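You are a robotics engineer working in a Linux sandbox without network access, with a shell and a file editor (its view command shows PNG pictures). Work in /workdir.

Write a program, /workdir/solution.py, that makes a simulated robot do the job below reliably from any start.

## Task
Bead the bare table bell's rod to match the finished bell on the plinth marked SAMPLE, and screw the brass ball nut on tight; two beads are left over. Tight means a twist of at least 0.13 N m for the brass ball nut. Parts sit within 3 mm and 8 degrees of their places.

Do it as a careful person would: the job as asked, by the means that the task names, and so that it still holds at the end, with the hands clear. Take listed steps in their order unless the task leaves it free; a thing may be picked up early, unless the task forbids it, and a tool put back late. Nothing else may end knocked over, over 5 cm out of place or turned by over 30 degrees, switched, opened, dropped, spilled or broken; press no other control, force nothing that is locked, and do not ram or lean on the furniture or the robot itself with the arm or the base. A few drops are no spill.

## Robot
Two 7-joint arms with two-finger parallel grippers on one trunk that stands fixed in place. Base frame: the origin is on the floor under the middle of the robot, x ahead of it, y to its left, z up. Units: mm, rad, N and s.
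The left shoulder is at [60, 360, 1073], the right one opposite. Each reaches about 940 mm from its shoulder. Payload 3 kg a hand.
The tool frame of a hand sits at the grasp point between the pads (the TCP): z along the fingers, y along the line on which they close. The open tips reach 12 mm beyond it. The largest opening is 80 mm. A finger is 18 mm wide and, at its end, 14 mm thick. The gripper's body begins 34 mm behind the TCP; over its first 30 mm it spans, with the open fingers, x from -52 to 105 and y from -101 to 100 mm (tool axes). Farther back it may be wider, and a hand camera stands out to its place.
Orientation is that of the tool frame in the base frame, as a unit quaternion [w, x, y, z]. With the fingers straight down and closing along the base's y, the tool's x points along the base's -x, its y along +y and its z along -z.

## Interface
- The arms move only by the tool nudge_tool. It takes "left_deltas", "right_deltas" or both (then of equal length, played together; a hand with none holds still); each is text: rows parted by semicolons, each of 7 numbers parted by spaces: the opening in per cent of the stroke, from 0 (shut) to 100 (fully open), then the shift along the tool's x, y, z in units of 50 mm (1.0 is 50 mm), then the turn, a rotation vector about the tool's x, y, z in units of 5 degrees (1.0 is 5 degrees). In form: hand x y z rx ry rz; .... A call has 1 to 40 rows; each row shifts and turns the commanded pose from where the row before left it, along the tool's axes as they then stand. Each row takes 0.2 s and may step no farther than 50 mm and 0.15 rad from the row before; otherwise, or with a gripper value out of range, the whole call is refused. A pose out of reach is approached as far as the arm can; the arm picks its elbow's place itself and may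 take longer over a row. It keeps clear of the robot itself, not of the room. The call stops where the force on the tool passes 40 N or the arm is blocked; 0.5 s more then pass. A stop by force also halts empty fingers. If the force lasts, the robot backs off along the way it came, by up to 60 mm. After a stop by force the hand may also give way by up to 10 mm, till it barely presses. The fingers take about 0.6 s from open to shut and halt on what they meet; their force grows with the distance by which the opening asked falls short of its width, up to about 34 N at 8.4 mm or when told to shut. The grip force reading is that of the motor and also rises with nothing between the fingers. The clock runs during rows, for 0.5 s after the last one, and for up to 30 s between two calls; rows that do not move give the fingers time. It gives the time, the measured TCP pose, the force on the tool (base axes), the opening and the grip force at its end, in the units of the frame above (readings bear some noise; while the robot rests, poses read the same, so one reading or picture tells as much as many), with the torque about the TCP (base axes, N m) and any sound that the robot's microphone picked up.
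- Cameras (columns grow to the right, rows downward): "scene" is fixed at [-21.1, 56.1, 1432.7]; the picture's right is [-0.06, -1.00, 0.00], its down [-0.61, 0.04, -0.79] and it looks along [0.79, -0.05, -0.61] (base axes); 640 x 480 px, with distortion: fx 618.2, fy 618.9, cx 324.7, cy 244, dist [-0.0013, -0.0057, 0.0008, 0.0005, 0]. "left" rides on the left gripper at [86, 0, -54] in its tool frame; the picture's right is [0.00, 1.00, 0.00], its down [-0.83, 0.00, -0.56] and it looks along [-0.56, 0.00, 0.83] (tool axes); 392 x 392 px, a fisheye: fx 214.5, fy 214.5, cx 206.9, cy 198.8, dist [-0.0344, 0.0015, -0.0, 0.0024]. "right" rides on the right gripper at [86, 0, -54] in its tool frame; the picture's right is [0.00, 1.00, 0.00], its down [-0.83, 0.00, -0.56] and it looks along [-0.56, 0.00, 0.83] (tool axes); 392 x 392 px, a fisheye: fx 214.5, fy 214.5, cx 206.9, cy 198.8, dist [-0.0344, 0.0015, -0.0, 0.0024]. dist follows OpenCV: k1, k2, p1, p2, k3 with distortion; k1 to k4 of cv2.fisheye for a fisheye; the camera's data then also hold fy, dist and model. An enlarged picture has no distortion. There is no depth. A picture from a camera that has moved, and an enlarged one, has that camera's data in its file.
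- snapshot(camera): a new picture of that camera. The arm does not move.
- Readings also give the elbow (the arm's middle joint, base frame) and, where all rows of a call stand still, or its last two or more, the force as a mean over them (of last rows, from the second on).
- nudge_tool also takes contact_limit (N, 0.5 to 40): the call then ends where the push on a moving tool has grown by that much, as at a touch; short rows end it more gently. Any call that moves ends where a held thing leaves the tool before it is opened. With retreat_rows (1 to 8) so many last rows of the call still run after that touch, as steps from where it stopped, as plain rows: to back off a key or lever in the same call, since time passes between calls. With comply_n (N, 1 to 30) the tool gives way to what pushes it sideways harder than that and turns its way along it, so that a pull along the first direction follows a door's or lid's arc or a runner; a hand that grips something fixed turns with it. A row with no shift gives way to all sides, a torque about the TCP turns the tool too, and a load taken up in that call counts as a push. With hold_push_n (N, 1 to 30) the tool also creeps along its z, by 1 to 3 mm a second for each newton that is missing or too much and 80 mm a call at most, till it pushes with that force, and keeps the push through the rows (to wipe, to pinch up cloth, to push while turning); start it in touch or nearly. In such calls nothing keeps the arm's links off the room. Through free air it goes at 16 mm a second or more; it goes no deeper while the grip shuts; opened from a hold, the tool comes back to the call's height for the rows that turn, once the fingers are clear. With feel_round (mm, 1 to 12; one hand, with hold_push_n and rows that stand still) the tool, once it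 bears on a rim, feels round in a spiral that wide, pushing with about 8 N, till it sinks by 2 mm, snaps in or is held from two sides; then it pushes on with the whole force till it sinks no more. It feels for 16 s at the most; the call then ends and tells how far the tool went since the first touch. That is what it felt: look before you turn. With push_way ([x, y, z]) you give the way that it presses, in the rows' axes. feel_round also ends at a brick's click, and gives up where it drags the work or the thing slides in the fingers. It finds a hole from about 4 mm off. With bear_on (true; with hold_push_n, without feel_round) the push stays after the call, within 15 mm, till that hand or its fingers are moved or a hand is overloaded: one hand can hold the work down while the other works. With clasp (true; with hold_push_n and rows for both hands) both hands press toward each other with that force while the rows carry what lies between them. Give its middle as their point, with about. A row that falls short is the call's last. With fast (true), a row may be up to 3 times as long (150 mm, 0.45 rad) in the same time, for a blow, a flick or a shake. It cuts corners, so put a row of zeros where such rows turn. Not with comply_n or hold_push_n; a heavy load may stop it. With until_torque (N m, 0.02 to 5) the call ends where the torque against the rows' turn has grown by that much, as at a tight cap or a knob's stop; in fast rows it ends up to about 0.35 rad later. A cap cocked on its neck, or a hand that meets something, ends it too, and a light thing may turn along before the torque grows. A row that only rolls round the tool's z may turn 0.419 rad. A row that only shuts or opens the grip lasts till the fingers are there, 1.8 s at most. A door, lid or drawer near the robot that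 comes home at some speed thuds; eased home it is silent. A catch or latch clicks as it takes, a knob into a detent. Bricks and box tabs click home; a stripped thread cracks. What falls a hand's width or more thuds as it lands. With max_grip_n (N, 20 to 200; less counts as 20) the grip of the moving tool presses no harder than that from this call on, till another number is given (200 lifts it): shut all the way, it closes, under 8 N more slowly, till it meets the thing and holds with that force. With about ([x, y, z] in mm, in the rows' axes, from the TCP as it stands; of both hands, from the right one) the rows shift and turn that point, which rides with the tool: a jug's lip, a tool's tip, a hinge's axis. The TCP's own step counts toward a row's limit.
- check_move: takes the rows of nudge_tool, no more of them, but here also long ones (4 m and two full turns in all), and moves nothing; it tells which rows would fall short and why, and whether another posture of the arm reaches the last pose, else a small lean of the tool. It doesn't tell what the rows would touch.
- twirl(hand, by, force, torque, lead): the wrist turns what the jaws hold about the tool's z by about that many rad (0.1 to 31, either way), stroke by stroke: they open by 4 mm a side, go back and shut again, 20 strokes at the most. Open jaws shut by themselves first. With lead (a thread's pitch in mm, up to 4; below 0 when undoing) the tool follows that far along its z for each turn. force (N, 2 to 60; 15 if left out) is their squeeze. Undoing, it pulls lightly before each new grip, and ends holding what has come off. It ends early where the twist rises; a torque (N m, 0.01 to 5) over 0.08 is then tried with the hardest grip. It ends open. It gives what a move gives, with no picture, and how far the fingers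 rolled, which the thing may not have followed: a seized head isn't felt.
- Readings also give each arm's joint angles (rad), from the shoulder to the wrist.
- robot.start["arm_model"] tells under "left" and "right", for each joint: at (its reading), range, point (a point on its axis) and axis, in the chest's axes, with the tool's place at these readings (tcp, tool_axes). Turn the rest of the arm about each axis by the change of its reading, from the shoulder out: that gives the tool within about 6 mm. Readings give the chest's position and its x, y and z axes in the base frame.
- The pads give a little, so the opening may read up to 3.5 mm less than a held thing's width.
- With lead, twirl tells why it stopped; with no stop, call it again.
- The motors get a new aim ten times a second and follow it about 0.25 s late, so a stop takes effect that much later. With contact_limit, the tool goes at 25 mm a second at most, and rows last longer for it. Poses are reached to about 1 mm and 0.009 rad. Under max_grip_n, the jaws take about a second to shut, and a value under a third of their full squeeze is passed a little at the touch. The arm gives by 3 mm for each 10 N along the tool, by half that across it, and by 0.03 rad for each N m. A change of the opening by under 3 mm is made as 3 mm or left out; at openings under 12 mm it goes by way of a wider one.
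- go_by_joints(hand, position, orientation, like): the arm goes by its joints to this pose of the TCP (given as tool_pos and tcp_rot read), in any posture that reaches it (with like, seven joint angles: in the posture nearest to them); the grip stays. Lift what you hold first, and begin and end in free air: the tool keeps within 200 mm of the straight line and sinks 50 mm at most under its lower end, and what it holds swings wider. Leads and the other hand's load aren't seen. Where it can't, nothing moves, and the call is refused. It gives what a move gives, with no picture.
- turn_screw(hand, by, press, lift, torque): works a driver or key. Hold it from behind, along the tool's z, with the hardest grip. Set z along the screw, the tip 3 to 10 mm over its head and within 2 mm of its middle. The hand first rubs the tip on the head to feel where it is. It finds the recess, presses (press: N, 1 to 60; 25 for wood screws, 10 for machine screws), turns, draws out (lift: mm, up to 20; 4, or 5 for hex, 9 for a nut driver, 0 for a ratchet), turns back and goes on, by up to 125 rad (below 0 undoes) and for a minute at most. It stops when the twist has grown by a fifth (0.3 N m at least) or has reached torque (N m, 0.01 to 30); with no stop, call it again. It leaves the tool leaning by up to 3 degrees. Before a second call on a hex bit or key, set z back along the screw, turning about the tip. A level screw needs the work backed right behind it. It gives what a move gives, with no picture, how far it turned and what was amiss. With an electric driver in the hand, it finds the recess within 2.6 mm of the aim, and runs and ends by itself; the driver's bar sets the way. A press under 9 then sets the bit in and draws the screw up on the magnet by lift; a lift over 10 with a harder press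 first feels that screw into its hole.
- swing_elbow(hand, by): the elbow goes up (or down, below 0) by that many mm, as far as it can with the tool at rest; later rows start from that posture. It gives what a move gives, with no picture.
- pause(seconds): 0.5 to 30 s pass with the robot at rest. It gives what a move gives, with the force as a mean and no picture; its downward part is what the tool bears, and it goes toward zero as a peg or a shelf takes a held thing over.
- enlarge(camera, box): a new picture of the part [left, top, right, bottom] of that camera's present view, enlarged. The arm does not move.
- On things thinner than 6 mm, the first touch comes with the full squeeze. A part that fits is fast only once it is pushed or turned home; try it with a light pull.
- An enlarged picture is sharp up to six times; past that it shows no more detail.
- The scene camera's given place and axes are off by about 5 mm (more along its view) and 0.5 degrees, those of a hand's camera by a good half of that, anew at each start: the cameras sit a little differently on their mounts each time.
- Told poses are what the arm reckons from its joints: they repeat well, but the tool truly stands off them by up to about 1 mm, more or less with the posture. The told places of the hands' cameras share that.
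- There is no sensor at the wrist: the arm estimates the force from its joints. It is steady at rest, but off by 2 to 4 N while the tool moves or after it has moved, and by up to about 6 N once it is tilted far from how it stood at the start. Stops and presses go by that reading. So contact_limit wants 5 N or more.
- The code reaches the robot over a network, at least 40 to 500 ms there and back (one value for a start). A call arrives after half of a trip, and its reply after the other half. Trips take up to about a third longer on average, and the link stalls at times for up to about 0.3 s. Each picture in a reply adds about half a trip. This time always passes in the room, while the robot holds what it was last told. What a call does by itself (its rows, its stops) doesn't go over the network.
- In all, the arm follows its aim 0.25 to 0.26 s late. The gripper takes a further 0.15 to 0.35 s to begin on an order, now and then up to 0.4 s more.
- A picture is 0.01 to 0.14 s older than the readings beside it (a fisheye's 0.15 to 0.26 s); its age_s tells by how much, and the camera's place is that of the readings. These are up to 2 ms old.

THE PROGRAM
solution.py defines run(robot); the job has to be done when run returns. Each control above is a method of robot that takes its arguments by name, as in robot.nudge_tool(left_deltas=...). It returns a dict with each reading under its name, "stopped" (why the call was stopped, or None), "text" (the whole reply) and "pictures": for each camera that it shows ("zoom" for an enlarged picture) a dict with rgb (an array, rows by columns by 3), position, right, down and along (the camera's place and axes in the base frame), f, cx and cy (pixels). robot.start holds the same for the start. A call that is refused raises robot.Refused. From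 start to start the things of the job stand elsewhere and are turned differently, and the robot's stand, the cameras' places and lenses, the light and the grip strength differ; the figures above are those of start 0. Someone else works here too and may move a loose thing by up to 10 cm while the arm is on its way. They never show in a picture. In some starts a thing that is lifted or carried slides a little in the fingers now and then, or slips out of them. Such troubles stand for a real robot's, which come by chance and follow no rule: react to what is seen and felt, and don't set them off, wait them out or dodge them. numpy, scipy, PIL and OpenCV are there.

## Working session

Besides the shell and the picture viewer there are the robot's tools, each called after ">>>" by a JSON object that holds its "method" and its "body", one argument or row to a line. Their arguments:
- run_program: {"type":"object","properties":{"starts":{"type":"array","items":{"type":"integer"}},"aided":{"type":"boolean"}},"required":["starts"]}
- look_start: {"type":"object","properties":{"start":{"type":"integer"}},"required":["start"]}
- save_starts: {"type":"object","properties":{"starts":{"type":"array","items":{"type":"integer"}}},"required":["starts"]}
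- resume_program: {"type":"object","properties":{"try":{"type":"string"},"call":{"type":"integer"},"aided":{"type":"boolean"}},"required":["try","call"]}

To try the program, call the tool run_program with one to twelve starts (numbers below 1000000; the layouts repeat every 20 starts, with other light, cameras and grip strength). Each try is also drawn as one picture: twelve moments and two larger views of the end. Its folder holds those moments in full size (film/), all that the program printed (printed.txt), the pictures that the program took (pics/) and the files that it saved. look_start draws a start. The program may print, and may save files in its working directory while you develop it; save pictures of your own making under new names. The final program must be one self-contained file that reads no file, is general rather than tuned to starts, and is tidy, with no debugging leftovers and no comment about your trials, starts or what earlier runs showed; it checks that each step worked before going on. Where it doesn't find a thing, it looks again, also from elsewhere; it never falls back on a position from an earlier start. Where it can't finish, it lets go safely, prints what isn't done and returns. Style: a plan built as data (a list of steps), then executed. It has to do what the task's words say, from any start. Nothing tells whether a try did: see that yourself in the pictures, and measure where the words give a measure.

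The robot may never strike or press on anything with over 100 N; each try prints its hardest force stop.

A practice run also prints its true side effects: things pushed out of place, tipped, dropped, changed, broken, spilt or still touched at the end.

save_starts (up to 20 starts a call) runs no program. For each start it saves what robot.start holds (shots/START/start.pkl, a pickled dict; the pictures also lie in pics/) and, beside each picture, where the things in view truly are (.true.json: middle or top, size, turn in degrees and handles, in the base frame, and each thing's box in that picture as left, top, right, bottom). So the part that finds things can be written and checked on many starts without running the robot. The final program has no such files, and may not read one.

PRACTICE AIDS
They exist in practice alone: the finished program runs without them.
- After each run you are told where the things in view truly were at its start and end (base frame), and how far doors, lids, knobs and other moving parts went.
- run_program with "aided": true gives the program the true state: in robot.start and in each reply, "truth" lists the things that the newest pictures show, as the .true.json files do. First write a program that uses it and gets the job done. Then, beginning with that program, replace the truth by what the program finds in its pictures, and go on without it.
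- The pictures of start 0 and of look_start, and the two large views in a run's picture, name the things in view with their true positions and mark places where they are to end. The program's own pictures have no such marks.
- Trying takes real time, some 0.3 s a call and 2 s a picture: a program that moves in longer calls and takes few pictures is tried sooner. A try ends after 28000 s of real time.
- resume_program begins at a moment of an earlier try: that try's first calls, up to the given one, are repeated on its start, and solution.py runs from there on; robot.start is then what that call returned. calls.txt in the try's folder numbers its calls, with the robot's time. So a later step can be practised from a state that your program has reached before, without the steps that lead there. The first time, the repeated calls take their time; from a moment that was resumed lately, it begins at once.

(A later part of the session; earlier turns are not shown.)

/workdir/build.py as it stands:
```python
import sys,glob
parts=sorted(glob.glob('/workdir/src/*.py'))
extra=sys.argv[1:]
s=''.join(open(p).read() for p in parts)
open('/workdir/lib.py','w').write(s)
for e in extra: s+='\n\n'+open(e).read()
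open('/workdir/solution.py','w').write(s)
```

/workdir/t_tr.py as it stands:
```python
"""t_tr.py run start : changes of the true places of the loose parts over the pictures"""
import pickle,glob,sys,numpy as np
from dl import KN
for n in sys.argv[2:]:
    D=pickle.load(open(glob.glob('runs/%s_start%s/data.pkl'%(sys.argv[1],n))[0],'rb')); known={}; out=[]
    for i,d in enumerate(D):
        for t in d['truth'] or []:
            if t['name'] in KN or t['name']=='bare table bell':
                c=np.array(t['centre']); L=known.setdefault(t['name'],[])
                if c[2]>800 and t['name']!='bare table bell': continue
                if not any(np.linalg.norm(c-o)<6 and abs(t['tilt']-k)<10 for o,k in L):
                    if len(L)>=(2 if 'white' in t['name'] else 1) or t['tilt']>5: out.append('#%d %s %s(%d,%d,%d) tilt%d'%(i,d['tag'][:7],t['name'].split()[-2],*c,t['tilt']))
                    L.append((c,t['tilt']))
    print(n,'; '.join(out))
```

```bash
cd /workdir; sed -n '1,8p' runs/038_start63/log.txt | cut -c1-150; sed -n '/== start the nut/,/== run the nut/p' runs/038_start63/log.txt | grep -v "bell_peaks\|collar\|yellow\|joints" | cut -c1-210 | head -70; python3 t_tr.py 038 63
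```

```text
1010.3 #0 joints right [0.176, 0.162, 0.278, 1.95, -0.054, 1.044, -1.841] -> [-0.456, -0.602, -0.005, 2.625, -0.005, 1.121, -0.459] [380.2, -519.7, 10
1010.3 #0 == place the left camera
1010.3 #2 camera_shift <place_camera None 
1016.1 #2 joints left [0.171, -0.864, -0.656, 2.655, -0.503, 1.272, -0.133] -> [-0.464, -0.606, 0.0, 2.627, 0.002, 1.119, -0.463] [380.1, 519.6, 1079.
1018.2 #2 >> place the left camera: the left camera does not show the pads
1020.0 #4 camera_shift <place_camera [ 1.37 -1.58 -5.57  0.   -0.   -0.01] 
1023.4 #4 == place the right camera
1025.2 #6 camera_shift <place_camera [ 1.43 -0.02 -2.93 -0.    0.    0.  ] 
1131.2 #20 == start the nut
1156.7 #23 camera_mount <aim_camera [ 1.14 -1.43 -5.64  0.1  -0.04 -0.41] 
1186.9 #29 fit <look_at ball nut c[732.08  84.26 769.68] a[-0.15  0.73 -0.67] lean48 e0.75 h0.07 
1186.9 #29 first_in_reach <pick [-47.80, left, P([732.08  84.26 774.  ] y-90 t0), 80.00, P([750.1   80.32 774.  ] y-90 t0)] (2.6s)
1206.3 #30 refine <pick ball nut c[731.22  84.02 770.84] a[-0.15  0.73 -0.67] lean48 e0.52 h0.00 
1219.0 #31 refine <pick ball nut c[731.1   83.52 770.2 ] a[-0.15  0.73 -0.67] lean48 e0.54 h0.00 
1219.0 #31 refine <pick ball nut c[732.08  84.26 770.8 ] a[-0.15  0.73 -0.67] lean48 e0.19 h0.00 
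1221.8 #31 shut left 20.5 40.7 [732.58  84.83 773.72]
1223.6 #32 in_fingers <pick ball nut c[-0.25  0.14  2.93] a[ 0.72 -0.15  0.67] lean48 e0.42 h0.00 
1247.1 #35 first_in_reach <stand_up P([608.15 113.36 784.35] y21 t45) (2.1s)
1294.5 #41 fit <look_at ball nut c[609.85 110.83 778.04] a[-0.75  0.52  0.4 ] lean66 e0.79 h0.00 
1294.5 #41 first_in_reach <pick [11.09, right, P([608.39 111.84 783.85] y-35 t-20), 31.90, P([608.39 111.84 783.85] y-35 t-20)] (3.5s)
1321.2 #42 refine <pick ball nut c[609.15 110.79 778.59] a[-0.75  0.52  0.4 ] lean66 e0.79 h0.00 
1332.3 #43 refine <pick ball nut c[609.08 110.66 778.44] a[-0.75  0.52  0.4 ] lean66 e0.73 h0.00 
1332.3 #43 refine <pick ball nut c[610.04 110.68 778.29] a[-0.75  0.52  0.4 ] lean66 e0.49 h0.00 
1334.7 #43 shut right 20.5 40.6 [608.53 111.92 783.44]
1336.5 #44 in_fingers <pick ball nut c[0.04 0.54 5.48] a[ 0.73  0.   -0.69] lean47 e0.73 h0.00 
1357.9 #47 first_in_reach <stand_up P([546.18 130.78 784.35] y150 t45) (1.6s)
1407.8 #53 fit <look_at ball nut c[532.53 131.8  778.39] a[ 0.17 -0.31 -0.94] lean21 e0.86 h0.13 
1407.8 #53 first_in_reach <pick [-17.67, right, P([533.4  130.25 783.85] y119 t-20), 31.90, P([533.4  130.25 783.85] y119 t-20)] (2.6s)
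1428.0 #54 refine <pick ball nut c[532.06 131.55 778.  ] a[ 0.17 -0.31 -0.94] lean21 e0.93 h0.00 
1439.4 #55 refine <pick ball nut c[532.06 131.57 778.  ] a[ 0.17 -0.31 -0.94] lean21 e0.95 h0.00 
1439.4 #55 refine <pick ball nut c[532.33 132.14 777.89] a[ 0.17 -0.31 -0.94] lean21 e0.45 h0.00 
1441.6 #55 shut right 20.9 41.0 [532.99 130.43 783.47]
1443.4 #56 in_fingers <pick ball nut c[ 0.25 -0.06  5.95] a[0.65 0.   0.76] lean40 e0.95 h0.00 
1466.7 #59 first_in_reach <stand_up P([545.89 130.35 784.35] y150 t45) (1.7s)
1511.2 #65 fit <look_at ball nut c[566.88 116.03 778.54] a[-0.28  0.12 -0.95] lean18 e0.84 h0.24 
1511.2 #65 first_in_reach <pick [-18.60, right, P([565.24 116.74 783.85] y-23 t-20), 31.90, P([565.24 116.74 783.85] y-23 t-20)] (2.3s)
1527.8 #66 refine <pick ball nut c[565.97 116.1  778.85] a[-0.28  0.12 -0.95] lean18 e0.92 h0.00 
1539.1 #67 refine <pick ball nut c[566.18 115.88 778.68] a[-0.28  0.12 -0.95] lean18 e0.88 h0.00 
1539.1 #67 refine <pick ball nut c[566.99 115.97 778.59] a[-0.28  0.12 -0.95] lean18 e0.51 h0.00 
1541.3 #67 shut right 20.5 40.9 [564.57 117.07 782.9 ]
1543.0 #68 in_fingers <pick ball nut c[-0.84 -0.05  5.09] a[0.62 0.   0.79] lean38 e0.81 h0.00 
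1565.0 #71 first_in_reach <stand_up P([546.98 129.55 784.35] y150 t45) (1.8s)
1606.3 #77 fit <look_at ball nut c[550.23 127.76 778.59] a[ 0.73 -0.54 -0.42] lean65 e0.80 h0.06 
1606.3 #77 first_in_reach <pick [-3.57, right, P([551.66 126.71 783.85] y144 t-20), 31.90, P([551.66 126.71 783.85] y144 t-20)] (2.7s)
1627.4 #78 refine <pick ball nut c[549.9  127.25 778.5 ] a[ 0.73 -0.54 -0.42] lean65 e0.96 h0.00 
1633.9 #79 refine <pick ball nut c[549.7  127.36 778.28] a[ 0.73 -0.54 -0.42] lean65 e0.92 h0.00 
1633.9 #79 refine <pick ball nut c[550.01 127.91 778.24] a[ 0.73 -0.54 -0.42] lean65 e0.35 h0.00 
1636.2 #79 shut right 20.9 41.2 [551.47 127.07 783.5 ]
1638.0 #80 in_fingers <pick ball nut c[0.37 0.17 5.49] a[1.   0.   0.09] lean85 e0.94 h0.00 
1660.8 #83 first_in_reach <stand_up P([551.07 127.16 784.68] y-30 t15) (2.0s)
1729.2 #97 find_bells <read_overview [[620.45 -58.29 760.01], [ 562.62 -178.1   785.97]] 
1729.2 #97 sight_parts <read_overview [blue[532.  70. 776.]0.86, purple[595. 175. 776.]0.78, gold[520. 135. 776.]0.53, white[ 592. -208.  771.]0.49, red[855.  60. 771.]0.43, white[ 748. -198.  766.]0.43, blue[8
1765.2 #103 fit <look_at ball nut c[519.78 133.16 778.41] a[ 0.41 -0.06 -0.91] lean25 e0.78 h0.02 
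1765.2 #103 first_in_reach <pick [-16.50, right, P([521.53 132.92 783.85] y172 t-20), 31.90, P([521.53 132.92 783.85] y172 t-20)] (2.9s)
1788.1 #104 refine <pick ball nut c[519.44 133.05 778.23] a[ 0.41 -0.06 -0.91] lean25 e0.85 h0.00 
1794.4 #105 refine <pick ball nut c[519.77 133.01 778.4 ] a[ 0.41 -0.06 -0.91] lean25 e0.84 h0.00 
1794.4 #105 refine <pick ball nut c[519.54 133.18 778.33] a[ 0.41 -0.06 -0.91] lean25 e0.77 h0.00 
1796.6 #105 shut right 20.9 41.6 [521.72 133.32 783.63]
1798.4 #106 in_fingers <pick ball nut c[-0.04 -0.11  5.74] a[0.7  0.   0.71] lean44 e0.80 h0.00 
1819.9 #109 first_in_reach <stand_up P([545.88 130.34 784.35] y150 t45) (1.8s)
1843.5 #109 >> start the nut: the ball nut will not stand up
1870.2 #115 fit <look_at ball nut c[543.97 120.47 778.72] a[ 0.74 -0.65  0.17] lean80 e0.81 h0.00 
1870.2 #115 first_in_reach <pick [7.48, right, P([545.3  119.3  783.85] y139 t-20), 31.90, P([545.3  119.3  783.85] y139 t-20)] (2.5s)
1890.4 #116 refine <pick ball nut c[543.53 120.21 778.26] a[ 0.74 -0.65  0.17] lean80 e0.95 h0.00 
1901.8 #117 refine <pick ball nut c[543.33 120.12 778.23] a[ 0.74 -0.65  0.17] lean80 e0.89 h0.00 
1901.8 #117 refine <pick ball nut c[543.77 120.63 778.26] a[ 0.74 -0.65  0.17] lean80 e0.30 h0.00 
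1903.9 #117 shut right 20.9 41.0 [544.55 118.84 783.62]
1905.6 #118 in_fingers <pick ball nut c[0.25 0.1  5.67] a[ 0.87  0.   -0.49] lean60 e0.89 h0.00 
1928.1 #121 first_in_reach <stand_up P([555.98 120.64 784.35] y149 t45) 
1978.8 #127 fit <look_at ball nut c[558.85 120.22 776.1 ] a[-0. -0.  1.] lean0 e0.80 h0.00 
1978.8 #127 first_in_reach <pick [13.89, right, P([558.85 120.22 781.5 ] y-16 t0), 31.90, P([558.85 120.22 781.5 ] y-16 t0)] (2.5s)
1995.2 #128 refine <pick ball nut c[558.3  120.09 776.68] a[0. 0. 1.] lean0 e0.91 h0.00 
2004.0 #129 refine <pick ball nut c[557.65 120.06 776.95] a[0. 0. 1.] lean0 e0.92 h0.00 
2004.0 #129 refine <pick ball nut c[558.84 120.21 776.24] a[0. 0. 1.] lean0 e0.48 h0.00 
2006.4 #129 shut right 20.2 40.6 [558.87 120.48 781.06]
2008.2 #130 in_fingers <pick ball nut c[-0.01  0.05  4.82] a[-0.  0. -1.] lean1 e0.79 h0.00 
2011.3 #130 free_arc <nut_arc [-76.73, 223.27] 
2030.2 #133 refine <find_rod rod c[619.48 -58.79 910.13] a[-0.  0.  1.] lean0 e0.92 h0.00 
63 #35 look_at ball(609,111,779) tilt43; #47 look_at ball(532,132,778) tilt160; #59 look_at ball(566,116,778) tilt160; #71 look_at ball(550,127,779) tilt94; #83 look_at ball(520,133,778) tilt147; #109 look_at ball(544,120,779) tilt81; #121 look_at ball(558,120,778) tilt0
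```

```bash
cd /workdir && ls && wc -l src/*.py && cat src/c_parts.py
```

```text
base.py
build.py
dev
dl.py
ed.py
fits_col.pkl
fits_nut.pkl
fits_yel.pkl
lg.sh
lib.py
lib_old.py
lib_v035.py
looks.pkl
looks_col.pkl
looks_nut.pkl
looks_yel.pkl
mk2.py
mk_looks.py
mkset.py
mont.py
mounts.pkl
ortho.py
pics
runs
shots
solution.py
src
src_v023
src_v028
src_v035
src_v037
st1.py
st2.py
st3.py
start0
t_21.py
t_b.py
t_b2.py
t_bell.py
t_bf.py
t_bv.py
t_c2.py
t_c3.py
t_cal.py
t_cm.py
t_col.py
t_cs.py
t_f2.py
t_f3.py
t_fin.py
t_fit.py
t_g.py
t_g2.py
t_gr.py
t_hue.py
t_kin.py
t_kin2.py
t_kin3.py
t_kin4.py
t_lay.py
t_mg.py
t_neg.py
t_nl.py
t_nut.py
t_nut2.py
t_p.py
t_p2.py
t_p3.py
t_rb.py
t_rb2.py
t_rod.py
t_roll.py
t_show.py
t_sl.py
t_tr.py
t_w.py
t_x.py
truth.py
v
  296 src/a_core.py
  122 src/b_view.py
  222 src/c_parts.py
  311 src/d_scene.py
  115 src/e_poses.py
  516 src/f_job.py
 1582 total


# ---------------------------------------------------------------- the parts and how they lie

TABLE = 760.0
BOARD_TOP = TABLE + 8.0
UPRIGHT = 14.0  # a part that leans less than this is standing
BORE, MOUTH, COUNTERSINK = 3.25, 3.9, 0.8  # a hole's radius inside and at the face, and the depth between


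@dataclass(frozen=True, eq=False)
class Kind:
    """A turned part: its profile as (radius, height) about its middle, and the ends that have a hole."""
    name: str
    colour: str
    profile: tuple
    ends: tuple = (-1, 1)
    reversible: bool = True
    crease: float = -np.inf  # seen from above, the side below this height mirrors the ground and does not show

    @cached_property
    def radius(self):
        return max(r for r, _ in self.profile)

    @cached_property
    def foot(self):
        return -self.profile[0][1]

    @cached_property
    def height(self):
        return self.profile[-1][1] + self.foot

    @cached_property
    def skin(self):
        return np.concatenate([circle(r, z, 36) for r, z in self.profile])

    def end(self, side):
        return self.profile[0 if side < 0 else -1][1]

    def depth(self, axis):
        """How far it reaches below its middle with its axis so."""
        return max(r * np.hypot(axis[0], axis[1]) - z * axis[2] for r, z in self.profile)


def circle(radius, z, count):
    turns = np.linspace(0, 2 * np.pi, count, endpoint=False)
    return np.column_stack([radius * np.cos(turns), radius * np.sin(turns), np.full(count, z)])


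def ball(radius, low, high):
    angles = np.linspace(np.arcsin(low / radius), np.arcsin(high / radius), 13)
    return tuple(zip(radius * np.cos(angles), radius * np.sin(angles)))


def barrel(radius, end_radius, height):
    half = np.sqrt(radius ** 2 - end_radius ** 2)
    return tuple((r, z * height / 2 / half) for r, z in ball(radius, -half, half))


FACETED = ((5.9, -10.0), (10.3, -3.6), (10.3, 3.6), (5.9, 10.0))
DOMED = ((11.0, -5.0), (11.0, 1.9), (8.3, 4.1), (4.5, 5.0))
COLLAR = Kind("brass collar", "gold", DOMED, reversible=False, crease=0.0)
RED = Kind("red bead", "red", barrel(12.7, 5.5, 22.0))
WHITE = Kind("white disc", "white", barrel(10.5, 8.7, 10.0))
TEAL = Kind("teal bead", "teal", FACETED)
PURPLE = Kind("purple bead", "purple", FACETED)
YELLOW = Kind("yellow bead", "gold", barrel(9.3, 6.1, 15.0))
BLUE = Kind("blue bead", "blue", barrel(9.3, 6.1, 15.0))
NUT = Kind("ball nut", "gold", ball(11.0, -9.0, 11.0), ends=(-1,), reversible=False)
BEADS = (COLLAR, RED, WHITE, WHITE, TEAL, PURPLE, YELLOW, BLUE)
THREADED = len(BEADS) - 2
KINDS = (*dict.fromkeys(BEADS), NUT)


@dataclass
class Part:
    """A part as seen: where its middle is, where its axis points and how well that fits the pictures."""
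    kind: Kind
    centre: np.ndarray
    axis: np.ndarray = field(default_factory=UP.copy)
    edge: float = 0.0  # the share of its outline that lies on edges
    hole: float = 0.0  # above 0 where the views show the hole that they should, below 0 where it is missing

    @property
    def score(self):
        return self.edge + self.hole

    @property
    def bottom(self):
        return self.centre[2] - self.kind.depth(self.axis)

    def place(self, points):
        return self.centre + points @ basis(self.axis).T

    def breadth(self, direction):
        along = self.axis @ direction
        across = np.sqrt(max(1 - along ** 2, 0.0))
        return round(self.kind.depth([across, 0.0, along]) + self.kind.depth([across, 0.0, -along]), 1)

    def outline(self, view, count=48):
        """Evenly spaced points on the outline that the view has of the part."""
        from_above = self.axis @ unit(view.place - self.centre) > 0.78
        skin = self.place(self.kind.skin[self.kind.skin[:, 2] >= (self.kind.crease if from_above else -np.inf)])
        uv = view.pixels(skin).astype(np.float32)
        hull = cv2.convexHull(uv, returnPoints=False)[:, 0]
        hull = np.append(hull, hull[0])
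        run = np.append(0.0, np.cumsum(np.linalg.norm(np.diff(uv[hull], axis=0), axis=1)))
        marks = np.linspace(0, run[-1], count, endpoint=False)
        return np.column_stack([np.interp(marks, run, skin[hull, k]) for k in range(3)])

    def open_end(self, view):
        """The rim of the hole that the view looks into and how much that counts, or None."""
        for side in self.kind.ends:
            facing = side * self.axis @ unit(view.place - self.centre - self.kind.end(side) * self.axis)
            if facing > 0.2:
                radius, sunk = (BORE, COUNTERSINK) if facing > 0.75 else (MOUTH, 0.0)
                return self.place(circle(radius, self.kind.end(side) - side * sunk, 16)), min(1.0, 1.6 * facing)
        return None


def outward(loop, view):
    """Normals of a closed curve, square to the line of sight."""
    normals = unit(np.cross(loop - view.place, np.roll(loop, -1, axis=0) - np.roll(loop, 1, axis=0)))
    return normals * np.sign(np.sum(normals * (loop - loop.mean(axis=0))))


def solve(blocks, spreads):
    """Robust least squares over blocks of (rows, values, weights); spreads keep each unknown near zero."""
    rows, values, weights = (np.concatenate(column) for column in zip(*blocks))
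    trust = weights
    for scale in (0.8, 0.4, 0.25, 0.2):
        normal = rows.T @ (rows * trust[:, None]) / 0.5 ** 2 + np.diag(1.0 / np.square(spreads))
        answer = np.linalg.solve(normal, rows.T @ (trust * values) / 0.5 ** 2)
        trust = weights / (1 + ((rows @ answer - values) / scale) ** 2)
    return answer


def refine(part, views, reaches, turning=True, spread=(5.0, 5.0, 5.0), hidden=None):
    """Move the part till its outline and its hole's rim lie on the views' edges; scores the result.

    The spread tells how far it may move along each of the first view's tool axes.
    """
    axes = views[0].tool_rot
    for reach in reaches:
        frame, blocks, curves = basis(part.axis), [], []
        for number, view in enumerate(views):
            for inner, (loop, weight) in enumerate(filter(None, [(part.outline(view), 1.0), part.open_end(view)])):
                normals = outward(loop, view)
                offsets, strength = view.edges(loop, normals, reach)
                seen = np.full(len(loop), True) if hidden is None else ~hidden(loop, view)
                rows = np.zeros((len(loop), 7 + 2 * len(views)))
                rows[:, :3] = normals @ axes
                rows[:, 3:5] = np.cross(loop - part.centre, normals) @ frame[:, :2]
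                rows[:, 5 + inner] = 1.0
                rows[:, 7 + 2 * number:9 + 2 * number] = normals @ np.column_stack(view.across(part.centre))
                blocks.append((rows, offsets, weight * strength * seen / (1 + inner)))
                curves.append((inner, view, loop, weight, strength, seen))
        slack = 0.3 if len(views) > 1 else 1e-3
        step = solve(blocks, [*spread, *[0.3 if turning else 1e-5] * 2, 0.05, 0.1, *[slack] * (2 * len(views))])
        turn = Rotation.from_rotvec(frame[:, :2] @ step[3:5])
        part = Part(part.kind, part.centre + axes @ step[:3], turn.apply(part.axis))
    for (rows, offsets, _), (inner, view, loop, weight, strength, seen) in zip(blocks, curves):
        on_edges = (strength * bell_curve(rows @ step - offsets, 0.25))[seen].sum() / max(seen.sum(), 1)
        if inner:
            part.hole += weight * (0.3 * darkness(view, loop.mean(axis=0), frame) + 0.3 * on_edges - 0.2) / len(views)
        else:
            part.edge += on_edges / len(views)
    return part


def darkness(view, middle, frame):
    """How much darker than its surroundings a hole at that place is, from -1 to 1."""
    inside, around = (view.sample(view.tones, middle + circle(r, 0.0, 12) @ frame.T)[:, 0] for r in (1.9, 4.6))
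    return float(np.clip(np.median(around - inside) / 0.2, -1, 1))


def spot_near(kind, views, guess, reach, rises=(0.0,)):
    """The likeliest middle of such a part near the guess, so much above or below it, and its score."""
    points = np.concatenate([grid(guess + rise * UP, reach, 1.2) for rise in rises])
    scores = np.mean([view.spot(kind, points) * view.shows(points, 8) for view in views], axis=0)
    best = np.argmax(scores - 0.1 * np.linalg.norm(points - guess, axis=1) / reach)
    close = (scores > 0.9 * scores[best]) & (np.linalg.norm(points - points[best], axis=1) < 6)
    return (points[close].mean(axis=0) if close.any() else guess), float(scores[best])


def directions(count):
    """Unit vectors spread evenly from straight up to straight down."""
    z = np.linspace(1, -1, count)
    turns = 2.39996 * np.arange(count)
    return np.column_stack([np.sqrt(1 - z * z) * np.cos(turns), np.sqrt(1 - z * z) * np.sin(turns), z])


def hanging(part):
    """How far a part seems to hang over the table or the board, whichever is nearer."""
    return min((part.bottom - floor for floor in (TABLE, BOARD_TOP)), key=abs)


def credit(part):
    """A part's score, less if it hangs in the air or is sunk, and more if it stands."""
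    hang, standing = hanging(part), between(part.axis, UP) < 1.0
    sunk = ramp(hang, -2.5, -6.0)
    if part.kind is NUT:  # only its height tells whether it is on its flat or on its round
        sunk, standing = ramp(hang, -1.2, -2.4), standing * ramp(hang, 1.2, 0.0)
    return part.score - 0.1 * (sunk + ramp(hang, 2.5, 6.0)) + 0.06 * standing


def steadied(part):
    """A part that seems to rest on the table or the board does so exactly, and one that nearly stands does stand."""
    if between(part.axis, UP) < UPRIGHT / 2:
        part = replace(part, axis=UP.copy())
    return replace(part, centre=part.centre - hanging(part) * UP) if abs(hanging(part)) < 3.5 else part


def fit(kind, views, centre):
    """The pose of such a part near centre that suits the views best."""
    axes = directions(80)[:44 if kind.reversible else None]
    seeds = sorted((refine(Part(kind, centre, axis), views, (2.0, 1.2)) for axis in axes), key=credit)[-5:]
    standing = refine(Part(kind, centre), views, (2.0, 1.5, 1.0, 0.8, 0.8), turning=False)
    part = max(standing, *(refine(seed, views, (1.5, 1.0, 0.8, 0.8)) for seed in seeds), key=credit)
    if kind.reversible and part.axis[2] < 0:
        part.axis = -part.axis
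    return part
```

```bash
cd /workdir && cat src/f_job.py
```

```text
# ---------------------------------------------------------------- the job

SURVEYS = (((370, -170, 0), (370, 170, 0), (570, 170, 0), (570, -170, 0)),  # x, y and yaw of the right hand
           ((450, -200, 60), (450, 80, 70), (640, 120, 190), (720, -150, 170)))
SURVEY_HEIGHT = 1050.0
SURVEY_TILES = ([47, 92, 207, 252], [207, 92, 367, 252])
HOVER = ROD_TIP + 33.0
TOUCH = 8.0
THREAD_PITCH = 0.8
NUT_OPENING = 30.5
NUT_MOUTH = 3.5  # the rod goes so far into the nut before the thread takes
NUT_DEPTH = 4.5  # of the nut's middle below the TCP
TIGHT = 0.15  # a little more than is asked for


def to_tool(part, view):
    return replace(part, centre=view.tool_rot.T @ (part.centre - view.tool_pos), axis=view.tool_rot.T @ part.axis)


def from_tool(part, view):
    return replace(part, centre=view.tool_pos + view.tool_rot @ part.centre, axis=view.tool_rot @ part.axis)


def in_fingers(held, view, spread):
    """The held part as the view shows it between the pads, in the tool's frame; only a plain turn counts."""
    def behind_pads(points, _):
        return abs((points - view.tool_pos) @ view.tool_rot[:, 1]) > 0.75 * held.kind.radius

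    def best(turning):
        starts = (Part(held.kind, held.centre + [0.0, 0.0, slide], held.axis) for slide in (0.0, -3.0, 3.0))
        return max((refine(from_tool(start, view), [view], (2.0, 1.2, 0.8, 0.6), turning, spread, behind_pads)
                    for start in list(starts)[:3 if spread[2] > 1 else 1]), key=lambda part: part.score)

    seen, turned = best(False), best(True)
    if turned.score > seen.score + 0.15 and between(turned.axis, seen.axis) > UPRIGHT:
        seen = turned
    if seen.edge < 0.25:
        raise Trouble(f"the {held.kind.name} does not show in the fingers")
    return to_tool(seen, view)


class Job:
    """What is known of the table, and the steps of the work."""

    def __init__(self, robot):
        self.link = Link(robot)
        self.left, self.right = Hand(self.link, "left"), Hand(self.link, "right")
        self.bell = self.sample = self.board = None
        self.overview, self.sightings, self.surveys = [], [], 0
        self.order = ()
        self.offered = 0  # how many parts have been brought to the rod
        self.nut_height = None
        self.way_out = None  # for the left hand, while it is at the bell

    # ---- looking

    def place_camera(self, side):
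        """Find where a hand's camera sits by its own pads, and park the hand."""
        hand = getattr(self, side)
        mount = camera_shift([hand.picture(hand.pos + hand.rot @ [9.0, 47.0 * way, -3.0], 12.0) for way in (-1, 1)])
        hand.travel(hand.parked._replace(yaw=0.0 if mount is not None else hand.yaw + 20.0))
        if mount is None:
            raise Trouble(f"the {side} camera does not show the pads")
        hand.mount = mount

    def aim_camera(self, hand):
        """Find how a hand's camera is turned, by a bead that plainly stands either on the board or beside it."""
        for kind, sighting in product((BLUE, PURPLE, WHITE, TEAL, RED), self.sightings):
            inside = cv2.pointPolygonTest(self.board, sighting.place[:2].tolist(), True)
            plain = kind in sighting.kinds and abs(inside) >= 8.0 and sighting.score >= 0.4
            if not plain or hand.span(sighting.place) > EASY_REACH:
                continue
            bead = Part(kind, at(sighting.place, (BOARD_TOP if inside > 0 else TABLE) + kind.foot))
            views = self.views_from(hand, self.round_poses(hand, bead.centre), bead.centre, 30.0)
            if (mount := camera_mount(views, bead, hand.mount)) is not None:
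                hand.mount, hand.aimed = mount, True
                return
        self.survey()
        raise Trouble(f"the {hand.side} camera could not be aimed")

    def views_from(self, hand, poses, point, radius):
        views = []
        for pose in poses:
            self.use(hand).travel(pose)
            views.append(hand.picture(point, radius))
        return views

    def round_poses(self, hand, place):
        """Three poses from which the camera sees the place from three sides."""
        turns = np.array([-110.0, 0.0, 110.0]) * np.sign(hand.middle_yaw(place) - hand.yaw + 1e-3)
        above = hand.shoulder + (place - hand.shoulder) * min(1.0, (EASY_REACH - 15.0) / hand.span(place))
        return [Pose(at(above, LOOKOUT), hand.middle_yaw(place) + turn) for turn in turns]

    def survey(self):
        """Look over the whole table, each time from other places, for the bells, the board and the loose parts."""
        hand = self.use(self.right)
        self.overview = []
        for x, y, yaw in SURVEYS[self.surveys % len(SURVEYS)]:
            hand.travel(Pose(np.array([x, y, SURVEY_HEIGHT]), yaw))
            self.overview += [hand.enlarge(box) for box in SURVEY_TILES]
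        self.surveys += 1
        self.read_overview()

    def read_overview(self):
        for view in self.overview:
            view.remount(self.right.mount)
        bells = find_bells(self.overview)
        self.watch_board(self.overview)
        if bells is None or self.board is None:
            raise Trouble("the two bells and the board are not all in sight")
        if self.bell is None or apart(bells[0], self.bell) > 4.0:
            self.bell = bells[0]
        self.sample = bells[1]
        self.sightings = sight_parts(self.overview, bells)

    def learn_table(self):
        self.survey()
        self.aim_camera(self.right)
        self.read_overview()

    def watch_board(self, views):
        if (board := find_board(views)) is not None:
            self.board = board

    def watch_bell(self, views):
        """Follow the bare bell if the views show it elsewhere; tells whether they show it at all."""
        feet = [foot for foot, score in bell_peaks(views, self.bell, 130.0)
                if score > 0.6 and apart(foot, self.sample) > 70.0]
        if feet and apart(feet[0], self.bell) > 4.0:
            self.bell = feet[0]
        return bool(feet)

    def find_bell(self):
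        """Look for the bare bell round its last place, and then all over the table."""
        for pose in self.round_poses(self.right, self.bell):
            self.right.travel(pose)
            if self.watch_bell([self.right.picture(self.bell, 140.0)]):
                return
        self.survey()

    def ground(self, middle, views=(), ignored=(), reach=200.0):
        return Ground(middle, reach, self.board, (self.bell, self.sample), views, ignored)

    def read_bell(self, foot):
        """The beads on a finished bell from the bottom up, by views from three sides."""
        toward = bearing(foot - self.right.shoulder) + 25.0 * (self.surveys % 2)
        poses = [Pose(at(foot, LOOKOUT + 20.0) - 90.0 * heading(yaw), yaw) for yaw in toward + np.r_[-50, 0, 50]]
        views = self.views_from(self.right, poses, foot + 75.0 * UP, 95.0)
        order, showing = read_beads(views, bell_foot(views, foot))
        if showing < 0.15:
            self.survey()
            raise Trouble("the beads do not show plainly")
        return order

    def read_sample(self):
        self.order = self.read_bell(self.sample)
        print("The sample has, from the bottom:", ", ".join(kind.name for kind in self.order))

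    def look_at(self, sighting):
        """A close look from three sides: the part that lies at the place, or None, and wide views."""
        far = self.right.span(sighting.place) > max(EASY_REACH + 10.0, self.left.span(sighting.place))
        hand = self.use(self.left if far else self.right)
        if not hand.aimed:
            self.aim_camera(hand)
        close, wide = [], []
        for pose in self.round_poses(hand, sighting.place):
            hand.travel(pose)
            close.append(hand.picture(sighting.place, 36.0))
            wide.append(hand.picture(sighting.place, 130.0))
        self.watch_bell(wide)
        parts = []
        for kind in sighting.kinds:
            centre, score = spot_near(kind, close, at(sighting.place, TABLE + kind.foot), 18.0, range(0, 25, 3))
            parts += [fit(kind, close, centre)] if score > 0.25 else []
        part = max(parts, key=credit, default=None)
        return (part if part and part.score > 0.45 else None), wide

    def find(self, kind):
        """A loose part of that kind and the ground round it."""
        for again in range(3):
            if again:
                self.survey()
            for sighting in [s for s in self.sightings if kind in s.kinds]:
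                if min(hand.span(sighting.place) for hand in (self.left, self.right)) > EASY_REACH + 120.0:
                    continue
                part, views = self.look_at(sighting)
                self.sightings.remove(sighting)
                if part and part.kind is kind:
                    return steadied(part), self.ground(part.centre, views, [part])
                if part:
                    self.sightings.insert(0, Sighting([part.kind], part.centre))
        raise Trouble(f"no {kind.name} is in sight")

    # ---- handling the parts

    def use(self, hand):
        """Park the other hand."""
        other = self.left if hand is self.right else self.right
        if apart(other.pos, other.parked.pos) > 20.0 and self.way_out is None:
            other.travel(other.parked)
        return hand

    def pick(self, part, options):
        """Take the part by the best of these grasps and lift it; returns the hand that has it."""
        name = part.kind.name
        grasp = first_in_reach(options, lambda option: option.hand.reaches_down(option.entry), f"take the {name}")
        hand = self.use(grasp.hand)
        hand.opening = grasp.opening
        hand.travel(at_height(grasp.entry, LOOKOUT))
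        for lift, step in ((28.0, 5.0), (0.0, 3.0)):
            if hand.move(at_height(grasp.entry, grasp.entry.pos[2] + lift), touch=TOUCH, step=step):
                hand.blocked.append(grasp.pose)
                self.sightings.insert(0, Sighting([part.kind], part.centre))
                raise Trouble(f"something is in the way to the {name}")
            if not lift:
                hand.settle(grasp.pose)
            view = hand.picture(part.centre, 18.0)
            seen = refine(part, [view], (2.5, 2.0, 1.2, 0.8), turning=False, spread=(3.0, 3.0, 3.0))
            moved = np.linalg.norm(np.array(view.across(part.centre)) @ (seen.centre - part.centre))
            if seen.edge < 0.22 or moved > 3.0:
                raise Trouble(f"the {name} is no longer where it was")
        seen = refine(part, [view], (2.0, 1.2, 0.8), turning=False, spread=(0.02, 0.02, 3.0))
        hand.grip(0.0)
        across = heading(grasp.pose.yaw + 90.0)
        if not -5.0 - 12.0 * abs(part.axis @ across) < hand.width - part.breadth(across) < 1.5:
            raise Trouble(f"the fingers did not close on the {name}")
        hand.taken, hand.held = grasp.pose, to_tool(seen, view)
        view = hand.picture(part.centre, 18.0)
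        hand.held = in_fingers(to_tool(seen, view), view, (3.0, 3.0, 0.02))
        hand.rise()
        return hand

    def put(self, hand, pose):
        """Lower the held part to the pose, or till it touches, and leave it there."""
        hand.travel(at_height(pose, LOOKOUT))
        hand.go(at_height(pose, pose.pos[2] + 12.0), touch=TOUCH, step=5.0)
        hand.move(pose, touch=TOUCH, step=1.5)
        place, kind = hand.pos + hand.rot @ hand.held.centre, hand.held.kind
        self.let_go(hand)
        self.sightings.insert(0, Sighting([kind], place))
        hand.rise()

    def let_go(self, hand):
        hand.held = None
        hand.grip(hand.width + 11.0)

    def stand_up(self, hand):
        """Set the held part down upright where the right hand can take it."""
        middle = at(self.board.mean(axis=0), BOARD_TOP)
        views = self.views_from(hand, self.round_poses(hand, middle), middle, 130.0)
        self.watch_bell(views)
        self.watch_board(views)
        options = settings(hand, self.ground(middle, views, reach=280.0), self.board)
        self.put(hand, first_in_reach(options, hand.reaches_down, "set the part down"))

    def fetch(self, kind):
        """Get a part of that kind into the right hand, standing straight."""
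        for _ in range(6):
            part, ground = self.find(kind)
            options = grasps(self.right, part, ground) + grasps(self.left, part, ground)
            if apart(part.centre, self.bell) < (56.0 if options else 100.0):
                self.slide_bell(part, ground)
                continue
            hand = self.pick(part, sorted(options, key=lambda grasp: -grasp.merit))
            if hand is self.right and between(part.axis, UP) < UPRIGHT and between(hand.held.axis, -UP) < UPRIGHT:
                return
            self.stand_up(hand)
        raise Trouble(f"the {kind.name} will not stand up")

    # ---- the rod

    def sight_rod(self, bare, choose_yaw):
        """Hover over the rod: its tip, the yaw to work in, and the last view."""
        hand = self.right
        for _ in range(3):
            yaw = choose_yaw(self.ground(self.bell))
            turns = np.array([120.0, 60.0, 0.0]) * np.sign(hand.middle_yaw(self.bell) - yaw + 1e-3)
            hand.travel(Pose(at(self.bell, LOOKOUT), yaw + turns[0]))
            views = []
            for turn in turns:
                hand.go(Pose(at(self.bell, HOVER), yaw + turn))
                views.append(hand.picture(at(self.bell, ROD_TIP + 10.0), 32.0))
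            if (tip := find_rod(views, self.bell, min(bare, 20.0))) is not None:
                self.bell = at(tip, TABLE)
                return tip, yaw, views[-1]
            self.find_bell()
        raise Trouble("the rod is not in sight")

    def offer(self, count, choose_yaw):
        """Bring the held part's hole over the rod's tip and a little way on; returns how far."""
        hand = self.right
        bare = ROD_TIP - TABLE - BELL_HEIGHT - sum(kind.height for kind in self.order[:count - 1]) - 1.5
        tip, yaw, view = self.sight_rod(bare, choose_yaw)
        held = hand.held = in_fingers(hand.held, view, (0.02, 0.02, 3.0))
        if between(held.axis, -UP) > UPRIGHT:
            raise Trouble(f"the {held.kind.name} has turned in the fingers")
        self.offered = count
        for aside in (0.0, 1.5, -1.5, 3.0, -3.0):
            meeting = tip - attitude(yaw) @ (held.centre + held.kind.end(-1) * held.axis + [aside, 0.0, 0.0])
            hand.go(Pose(meeting + 3.0 * UP, yaw), step=8.0)
            hand.settle(Pose(meeting + 3.0 * UP, yaw))
            hand.move(Pose(meeting - 6.0 * UP, yaw), touch=6.0, step=1.2)
            if (depth := meeting[2] - hand.pos[2]) > 1.8:
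                return depth
            hand.go(at_height(hand.pose, meeting[2] + 3.0))
        raise Trouble(f"the {held.kind.name} does not go on the rod")

    def thread(self, count):
        """Put the sample's bead of that number on the rod."""
        hand, bead = self.right, stacked(self.order[:count], self.bell)[-1]
        if self.offered == count and self.on_rod(bead):
            return
        self.fetch(bead.kind)
        lowest = max(ROD_TIP - 26.0, bead.bottom + FINGER_TIP + 2.0, bead.centre[2] + hand.held.centre[2] + 1.5)
        self.offer(count, lambda ground: max(yaws(hand, self.bell, 10.0)[1:-1], key=lambda yaw: min(
            ground.room(Pose(at(self.bell, lowest), yaw)), 20.0) - 0.01 * abs(yaw - hand.middle_yaw(self.bell))))
        hand.move(at_height(hand.pose, lowest), touch=TOUCH, step=3.0)
        if bell_scores([hand.picture(self.bell + 25.0 * UP, 55.0)], self.bell[None])[0] < 0.5:
            raise Trouble("the bell is no longer under the bead")
        self.let_go(hand)
        if not self.on_rod(bead):
            raise Trouble(f"the {bead.kind.name} does not show on the rod")

    def on_rod(self, part):
        """The part as it shows on the rod at about its height, or None."""
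        hand = self.right
        for again in range(2):
            if again:
                self.find_bell()
            part = replace(part, centre=at(self.bell, part.centre[2]))
            poses = [Pose(at(self.bell, LOOKOUT), yaw) for yaw in hand.middle_yaw(self.bell) + np.array([-60.0, 60.0])]
            views = self.views_from(hand, poses[::1 - 2 * again], part.centre, 26.0)
            seen = refine(part, views, (3.0, 2.0, 1.2, 0.8), turning=False, spread=(3.0, 3.0, 3.0))
            colour = np.mean([view.ring(part.kind.colour, seen.centre[None], 0.6 * part.kind.radius) for view in views])
            if seen.edge > 0.3 and colour > 0.25 and abs(seen.centre[2] - part.centre[2]) < 4.0:
                self.bell = at(seen.centre, TABLE)
                return seen
        return None

    # ---- the nut

    def nut_seat(self):
        return stacked((*self.order, NUT), self.bell)[-1].centre

    def nut_arc(self, ground):
        return free_arc(ground, self.nut_seat() + (NUT_DEPTH - 4.0) * UP, yaws(self.right, self.bell, 5.0))

    def nut_on_rod(self):
        return self.on_rod(Part(NUT, at(self.bell, self.nut_height)))

    def reach_for_nut(self, yaw):
        """Bring the open fingers round the nut, from above if they are not there."""
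        hand, pose = self.right, Pose(at(self.bell, self.nut_height + NUT_DEPTH), yaw)
        hand.opening = NUT_OPENING
        if hand.pos[2] > HOVER:
            hand.travel(at_height(pose, LOOKOUT))
            hand.go(pose, touch=TOUCH, step=4.0)
        else:
            hand.go(pose)
        hand.settle(pose, 0.5)

    def screw(self, angle):
        """Press the gripped nut down, turn it and open the fingers."""
        hand, count = self.right, int(np.ceil(angle / 23.0))
        start = hand.yaw
        stopped = (hand.nudge([[0.0] * 6] * 4, hold_push_n=8.0)
                   or hand.nudge([[0.0] * 5 + [angle / count]] * count, -angle, hold_push_n=8.0))
        hand.held = None
        hand.grip(NUT_OPENING)
        self.nut_height = max(self.nut_height - THREAD_PITCH * (start - hand.yaw) / 360.0, self.nut_seat()[2])
        if stopped:
            raise Trouble(f"turning the nut was stopped: {stopped}")

    def start_nut(self):
        """Set the nut on the rod and give it its first turn."""
        if self.offered > THREADED and self.nut_on_rod():
            return
        self.fetch(NUT)
        self.nut_height = ROD_TIP + NUT.foot - NUT_MOUTH
        if self.offer(THREADED + 1, lambda ground: self.nut_arc(ground)[1]) > NUT_MOUTH + 2.0:
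            raise Trouble("the rod is no longer under the nut")
        self.screw(self.right.yaw - self.nut_arc(self.ground(self.bell))[0])
        if not self.nut_on_rod():
            raise Trouble("the nut does not show on the rod")

    def run_nut_down(self):
        """Turn the nut to just short of the beads; the push keeps the bell from turning along."""
        hand, (low, high) = self.right, self.nut_arc(self.ground(self.bell))
        while (angle := 360.0 * (self.nut_height - self.nut_seat()[2]) / THREAD_PITCH) > 20.0:
            self.reach_for_nut(high)
            hand.grip(0.0)
            if not -5.0 < hand.width - 2 * NUT.radius < 1.5:
                self.let_go(hand)
                self.nut_on_rod()
                raise Trouble("the fingers did not close on the nut")
            self.screw(min(angle, high - low))

    def hold_bell(self):
        """Grip the bell from the side with the left hand."""
        self.survey()
        hand = self.use(self.left)
        options = side_grips(self.ground(self.bell, self.overview, reach=325.0), self.bell)
        high, before, grip = first_in_reach(options, lambda poses: hand.reaches(*poses), "hold the bell")
        hand.opening = STROKE
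        hand.go(high)
        self.way_out = (before, high)
        hand.go(before, touch=10.0, step=5.0)
        hand.go(grip, touch=TOUCH, step=3.0)
        hand.grip(0.0)
        if not 36.0 < hand.width < 50.0:
            raise Trouble("the fingers did not close on the bell")

    def release_bell(self):
        if self.way_out is not None:
            before, high = self.way_out
            self.left.grip(STROKE)
            self.left.go(at_height(before, self.left.pos[2]), high, step=20.0)
            self.way_out = None
            self.left.travel(self.left.parked)

    def slide_bell(self, part, ground):
        """Slide the bell a little away from a part that lies against it."""
        ways = [heading(bearing(self.bell - part.centre) + turn) for turn in range(-45, 46, 15)]
        way = max(ways, key=lambda way: min(ground.gap(self.bell + [65.0 * way + 2.0 * UP]), 15.0)
                  - 0.1 * apart(self.bell + 25.0 * way, self.board.mean(axis=0)))
        self.hold_bell()
        self.sightings.insert(0, Sighting([part.kind], part.centre))
        start = self.left.pose
        self.left.move(start._replace(pos=start.pos + 25.0 * way), touch=TOUCH, step=2.5)
        shift = at(self.left.pos - start.pos, 0.0)
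        self.bell, self.way_out = self.bell + shift, [pose._replace(pos=pose.pos + shift) for pose in self.way_out]
        self.release_bell()

    def twist(self, yaw, torque):
        """One stroke on the nut, round a yaw that clears the left hand; tells whether it met the torque."""
        self.reach_for_nut(yaw + 28.0)
        reply = self.link.call("twirl", hand="right", by=1.0, force=60.0, torque=torque, lead=THREAD_PITCH)
        return "torque asked for" in (reply["stopped"] or "")

    def tighten(self):
        """Hold the bell and turn the nut till two strokes in a row meet the twist, then a little harder."""
        hand = self.right
        self.hold_bell()
        if not self.nut_on_rod():
            raise Trouble("the nut does not show on the rod")
        yaw = min(self.left.pose.yaw + 180.0 * np.arange(-3, 3), key=lambda yaw: abs(yaw - hand.middle_yaw(self.bell)))
        self.reach_for_nut(yaw)
        if not any(self.twist(yaw, TIGHT) and self.twist(yaw, TIGHT) for _ in range(40)):
            raise Trouble("the nut does not get tight")
        self.twist(yaw, 1.2 * TIGHT)
        self.reach_for_nut(yaw)
        hand.travel(hand.parked)
        self.release_bell()

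    def compare(self):
        """See that the bell has the sample's beads, with the nut down on them."""
        nut = self.nut_on_rod()
        if not nut or nut.centre[2] > self.nut_seat()[2] + 2.0:
            raise Trouble("the nut does not show on the beads")
        if self.read_bell(self.bell) != self.order:
            raise Trouble("the beads are not the sample's")

    # ---- after trouble, and at the end

    def clear_hands(self):
        """Put back what is held, let go of everything else and lift the hands."""
        for hand in (self.right, self.left):
            if hand.held and hand.width > 5.0:
                self.put(hand, hand.taken)
            elif hand.opening == 0.0 and not (hand is self.left and self.way_out):
                self.let_go(hand)
            if hand is self.right or self.way_out is None:
                hand.rise()
        self.release_bell()

    def park(self):
        self.clear_hands()
        for hand in (self.right, self.left):
            hand.travel(hand.parked)


Step = namedtuple("Step", "name action arguments tries")
PLAN = [Step("place the left camera", Job.place_camera, ("left",), 3),
        Step("place the right camera", Job.place_camera, ("right",), 3),
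        Step("look over the table", Job.learn_table, (), 3),
        Step("read the sample", Job.read_sample, (), 3),
        *(Step(f"thread bead {count}", Job.thread, (count,), 8) for count in range(1, THREADED + 1)),
        Step("start the nut", Job.start_nut, (), 8),
        Step("run the nut down", Job.run_nut_down, (), 3),
        Step("tighten the nut", Job.tighten, (), 4),
        Step("compare the bell with the sample", Job.compare, (), 2)]


def carry_out(job, step, errors):
    """Try a step till it works; tells whether it did."""
    for again in range(step.tries):
        try:
            if again:
                job.clear_hands()
            step.action(job, *step.arguments)
            return True
        except errors as trouble:
            print(f"{step.name}: {trouble}")
    return False


def run(robot):
    job, errors = Job(robot), (Trouble, robot.Refused)
    undone = list(dropwhile(lambda step: carry_out(job, step, errors), PLAN))
    carry_out(job, Step("take the hands away", Job.park, (), 3), errors)
    if undone:
        print("Not done:", "; ".join(step.name for step in undone))
    else:
        print("The bell is beaded like the sample and its nut is tight.")
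```

```bash
cd /workdir && python3 build.py && wc -l solution.py && cat t_f2.py t_f3.py mk2.py && ls runs | tail -20
```

```text
1582 solution.py
"""t_f2.py col|nut|yel : fits on logged looks"""
import pickle,sys,os
os.environ['OMP_NUM_THREADS']='1';os.environ['OPENBLAS_NUM_THREADS']='1'
from dl import *
import lib
from lib import *
from multiprocessing import Pool
cv2.setNumThreads(1)
np.set_printoptions(precision=2,suppress=True,linewidth=160)
S=pickle.load(open('looks_%s.pkl'%sys.argv[1],'rb'))
def fit2(kind, views, centre):
    axes = directions(80)[:44 if kind.reversible else None]
    seeds = sorted((refine(Part(kind, centre, axis), views, (2.0, 1.2)) for axis in axes), key=credit)[-5:]
    standing = refine(Part(kind, centre), views, (2.0, 1.5, 1.0, 0.8, 0.8), turning=False)
    return standing,[refine(seed, views, (1.5, 1.0, 0.8, 0.8)) for seed in seeds]
def one(i):
    s=S[i]; k=KN[s['t']['name']]; g=np.array(s['t']['centre'],float); vs=s['views']; res={}
    for kind in (COLLAR,YELLOW,NUT):
        c,sc=spot_near(kind,vs,at(g+[2,-2,0],TABLE+kind.foot),18.0,np.arange(0,25,3.))
        if sc>.25: res[kind.name]=fit2(kind,vs,c)
    for v in vs:
        for a in('smooth','tones','colours'): v.__dict__.pop(a,None)
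    return dict(run=s['run']+s['hand'][0],k=k.name,g=g,tilt=s['t']['tilt'],res={n:[(p.centre,p.axis,p.edge,p.hole) for p in (a,*b)] for n,(a,b) in res.items()})
if __name__=='__main__':
    R=Pool().map(one,range(len(S))); pickle.dump(R,open('fits_%s.pkl'%sys.argv[1],'wb'))
import pickle,sys
from lib import *
np.set_printoptions(precision=2,suppress=True,linewidth=170)
K={k.name:k for k in KINDS}
for a in sys.argv[1:]:
    R=pickle.load(open('fits_%s.pkl'%a,'rb')); rows=[]
    for r in R:
        P={n:[Part(K[n],*x) for x in L] for n,L in r['res'].items()}
        if r['k'] not in P: print('none',r['run']); continue
        k=K[r['k']]; fold=lambda t:min(t,180-t) if k.reversible else t; tilt=fold(r['tilt'])
        own=P[r['k']]; good=[p for p in own if abs(fold(between(p.axis,UP))-tilt)<(14 if tilt<8 else 20)]; bad=[p for p in own if not any(p is q for q in good)]
        other=max([credit(p) for n,L in P.items() if n!=r['k'] for p in L],default=0)
        b=max(own,key=credit); gb=max(good,key=credit,default=None); bb=max(bad,key=credit,default=None)
        rows.append((r['run'],tilt,(credit(gb) if gb else -1)-(credit(bb) if bb else 0),credit(b)-other,b.centre-r['g'],b,bb,own[0]))
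    for name,sel in(('standing',[x for x in rows if x[1]<8]),('tilted',[x for x in rows if x[1]>=8])):
        if not sel: continue
        e=np.array([x[4] for x in sel]); m=np.array([x[2] for x in sel])
        print(a,name,len(sel),'wrong',(m<0).sum(),'margin pct',np.percentile(m,[0,10,25,50]),'kind margin',np.percentile([x[3] for x in sel],[0,10,50]),'dz %.1f sd %.1f xy %.1f'%(e[:,2].mean(),e[:,2].std(),np.hypot(e[:,0],e[:,1]).mean()))
        for x in sorted(sel,key=lambda x:x[2])[:int(__import__('os').environ.get('N',8))]:
            bb,s=x[6],x[7]; print('   %-14s tilt%3d m%.2f'%x[:3],'stand e%.2f h%.2f hang%.1f'%(s.edge,s.hole,hanging(s)),'| bad lean%.0f e%.2f h%.2f hang%.1f'%(between(bb.axis,UP),bb.edge,bb.hole,hanging(bb)) if bb else '')
from dl import *
S=pickle.load(open('looks2.pkl','rb'))
for n,key in(('col','brass collar'),('nut','brass ball nut'),('yel','small yellow bead')):
    pickle.dump([s for s in S if s['t']['name']==key],open('looks_%s.pkl'%n,'wb'))
034_start77
035_start30
035_start35
035_start36
035_start37
035_start38
035_start39
036_start36
036_start54
036_start55
036_start56
036_start57
036_start58
037_start61
037_start62
037_start63
037_start72
037_start73
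037_start96
038_start63
```

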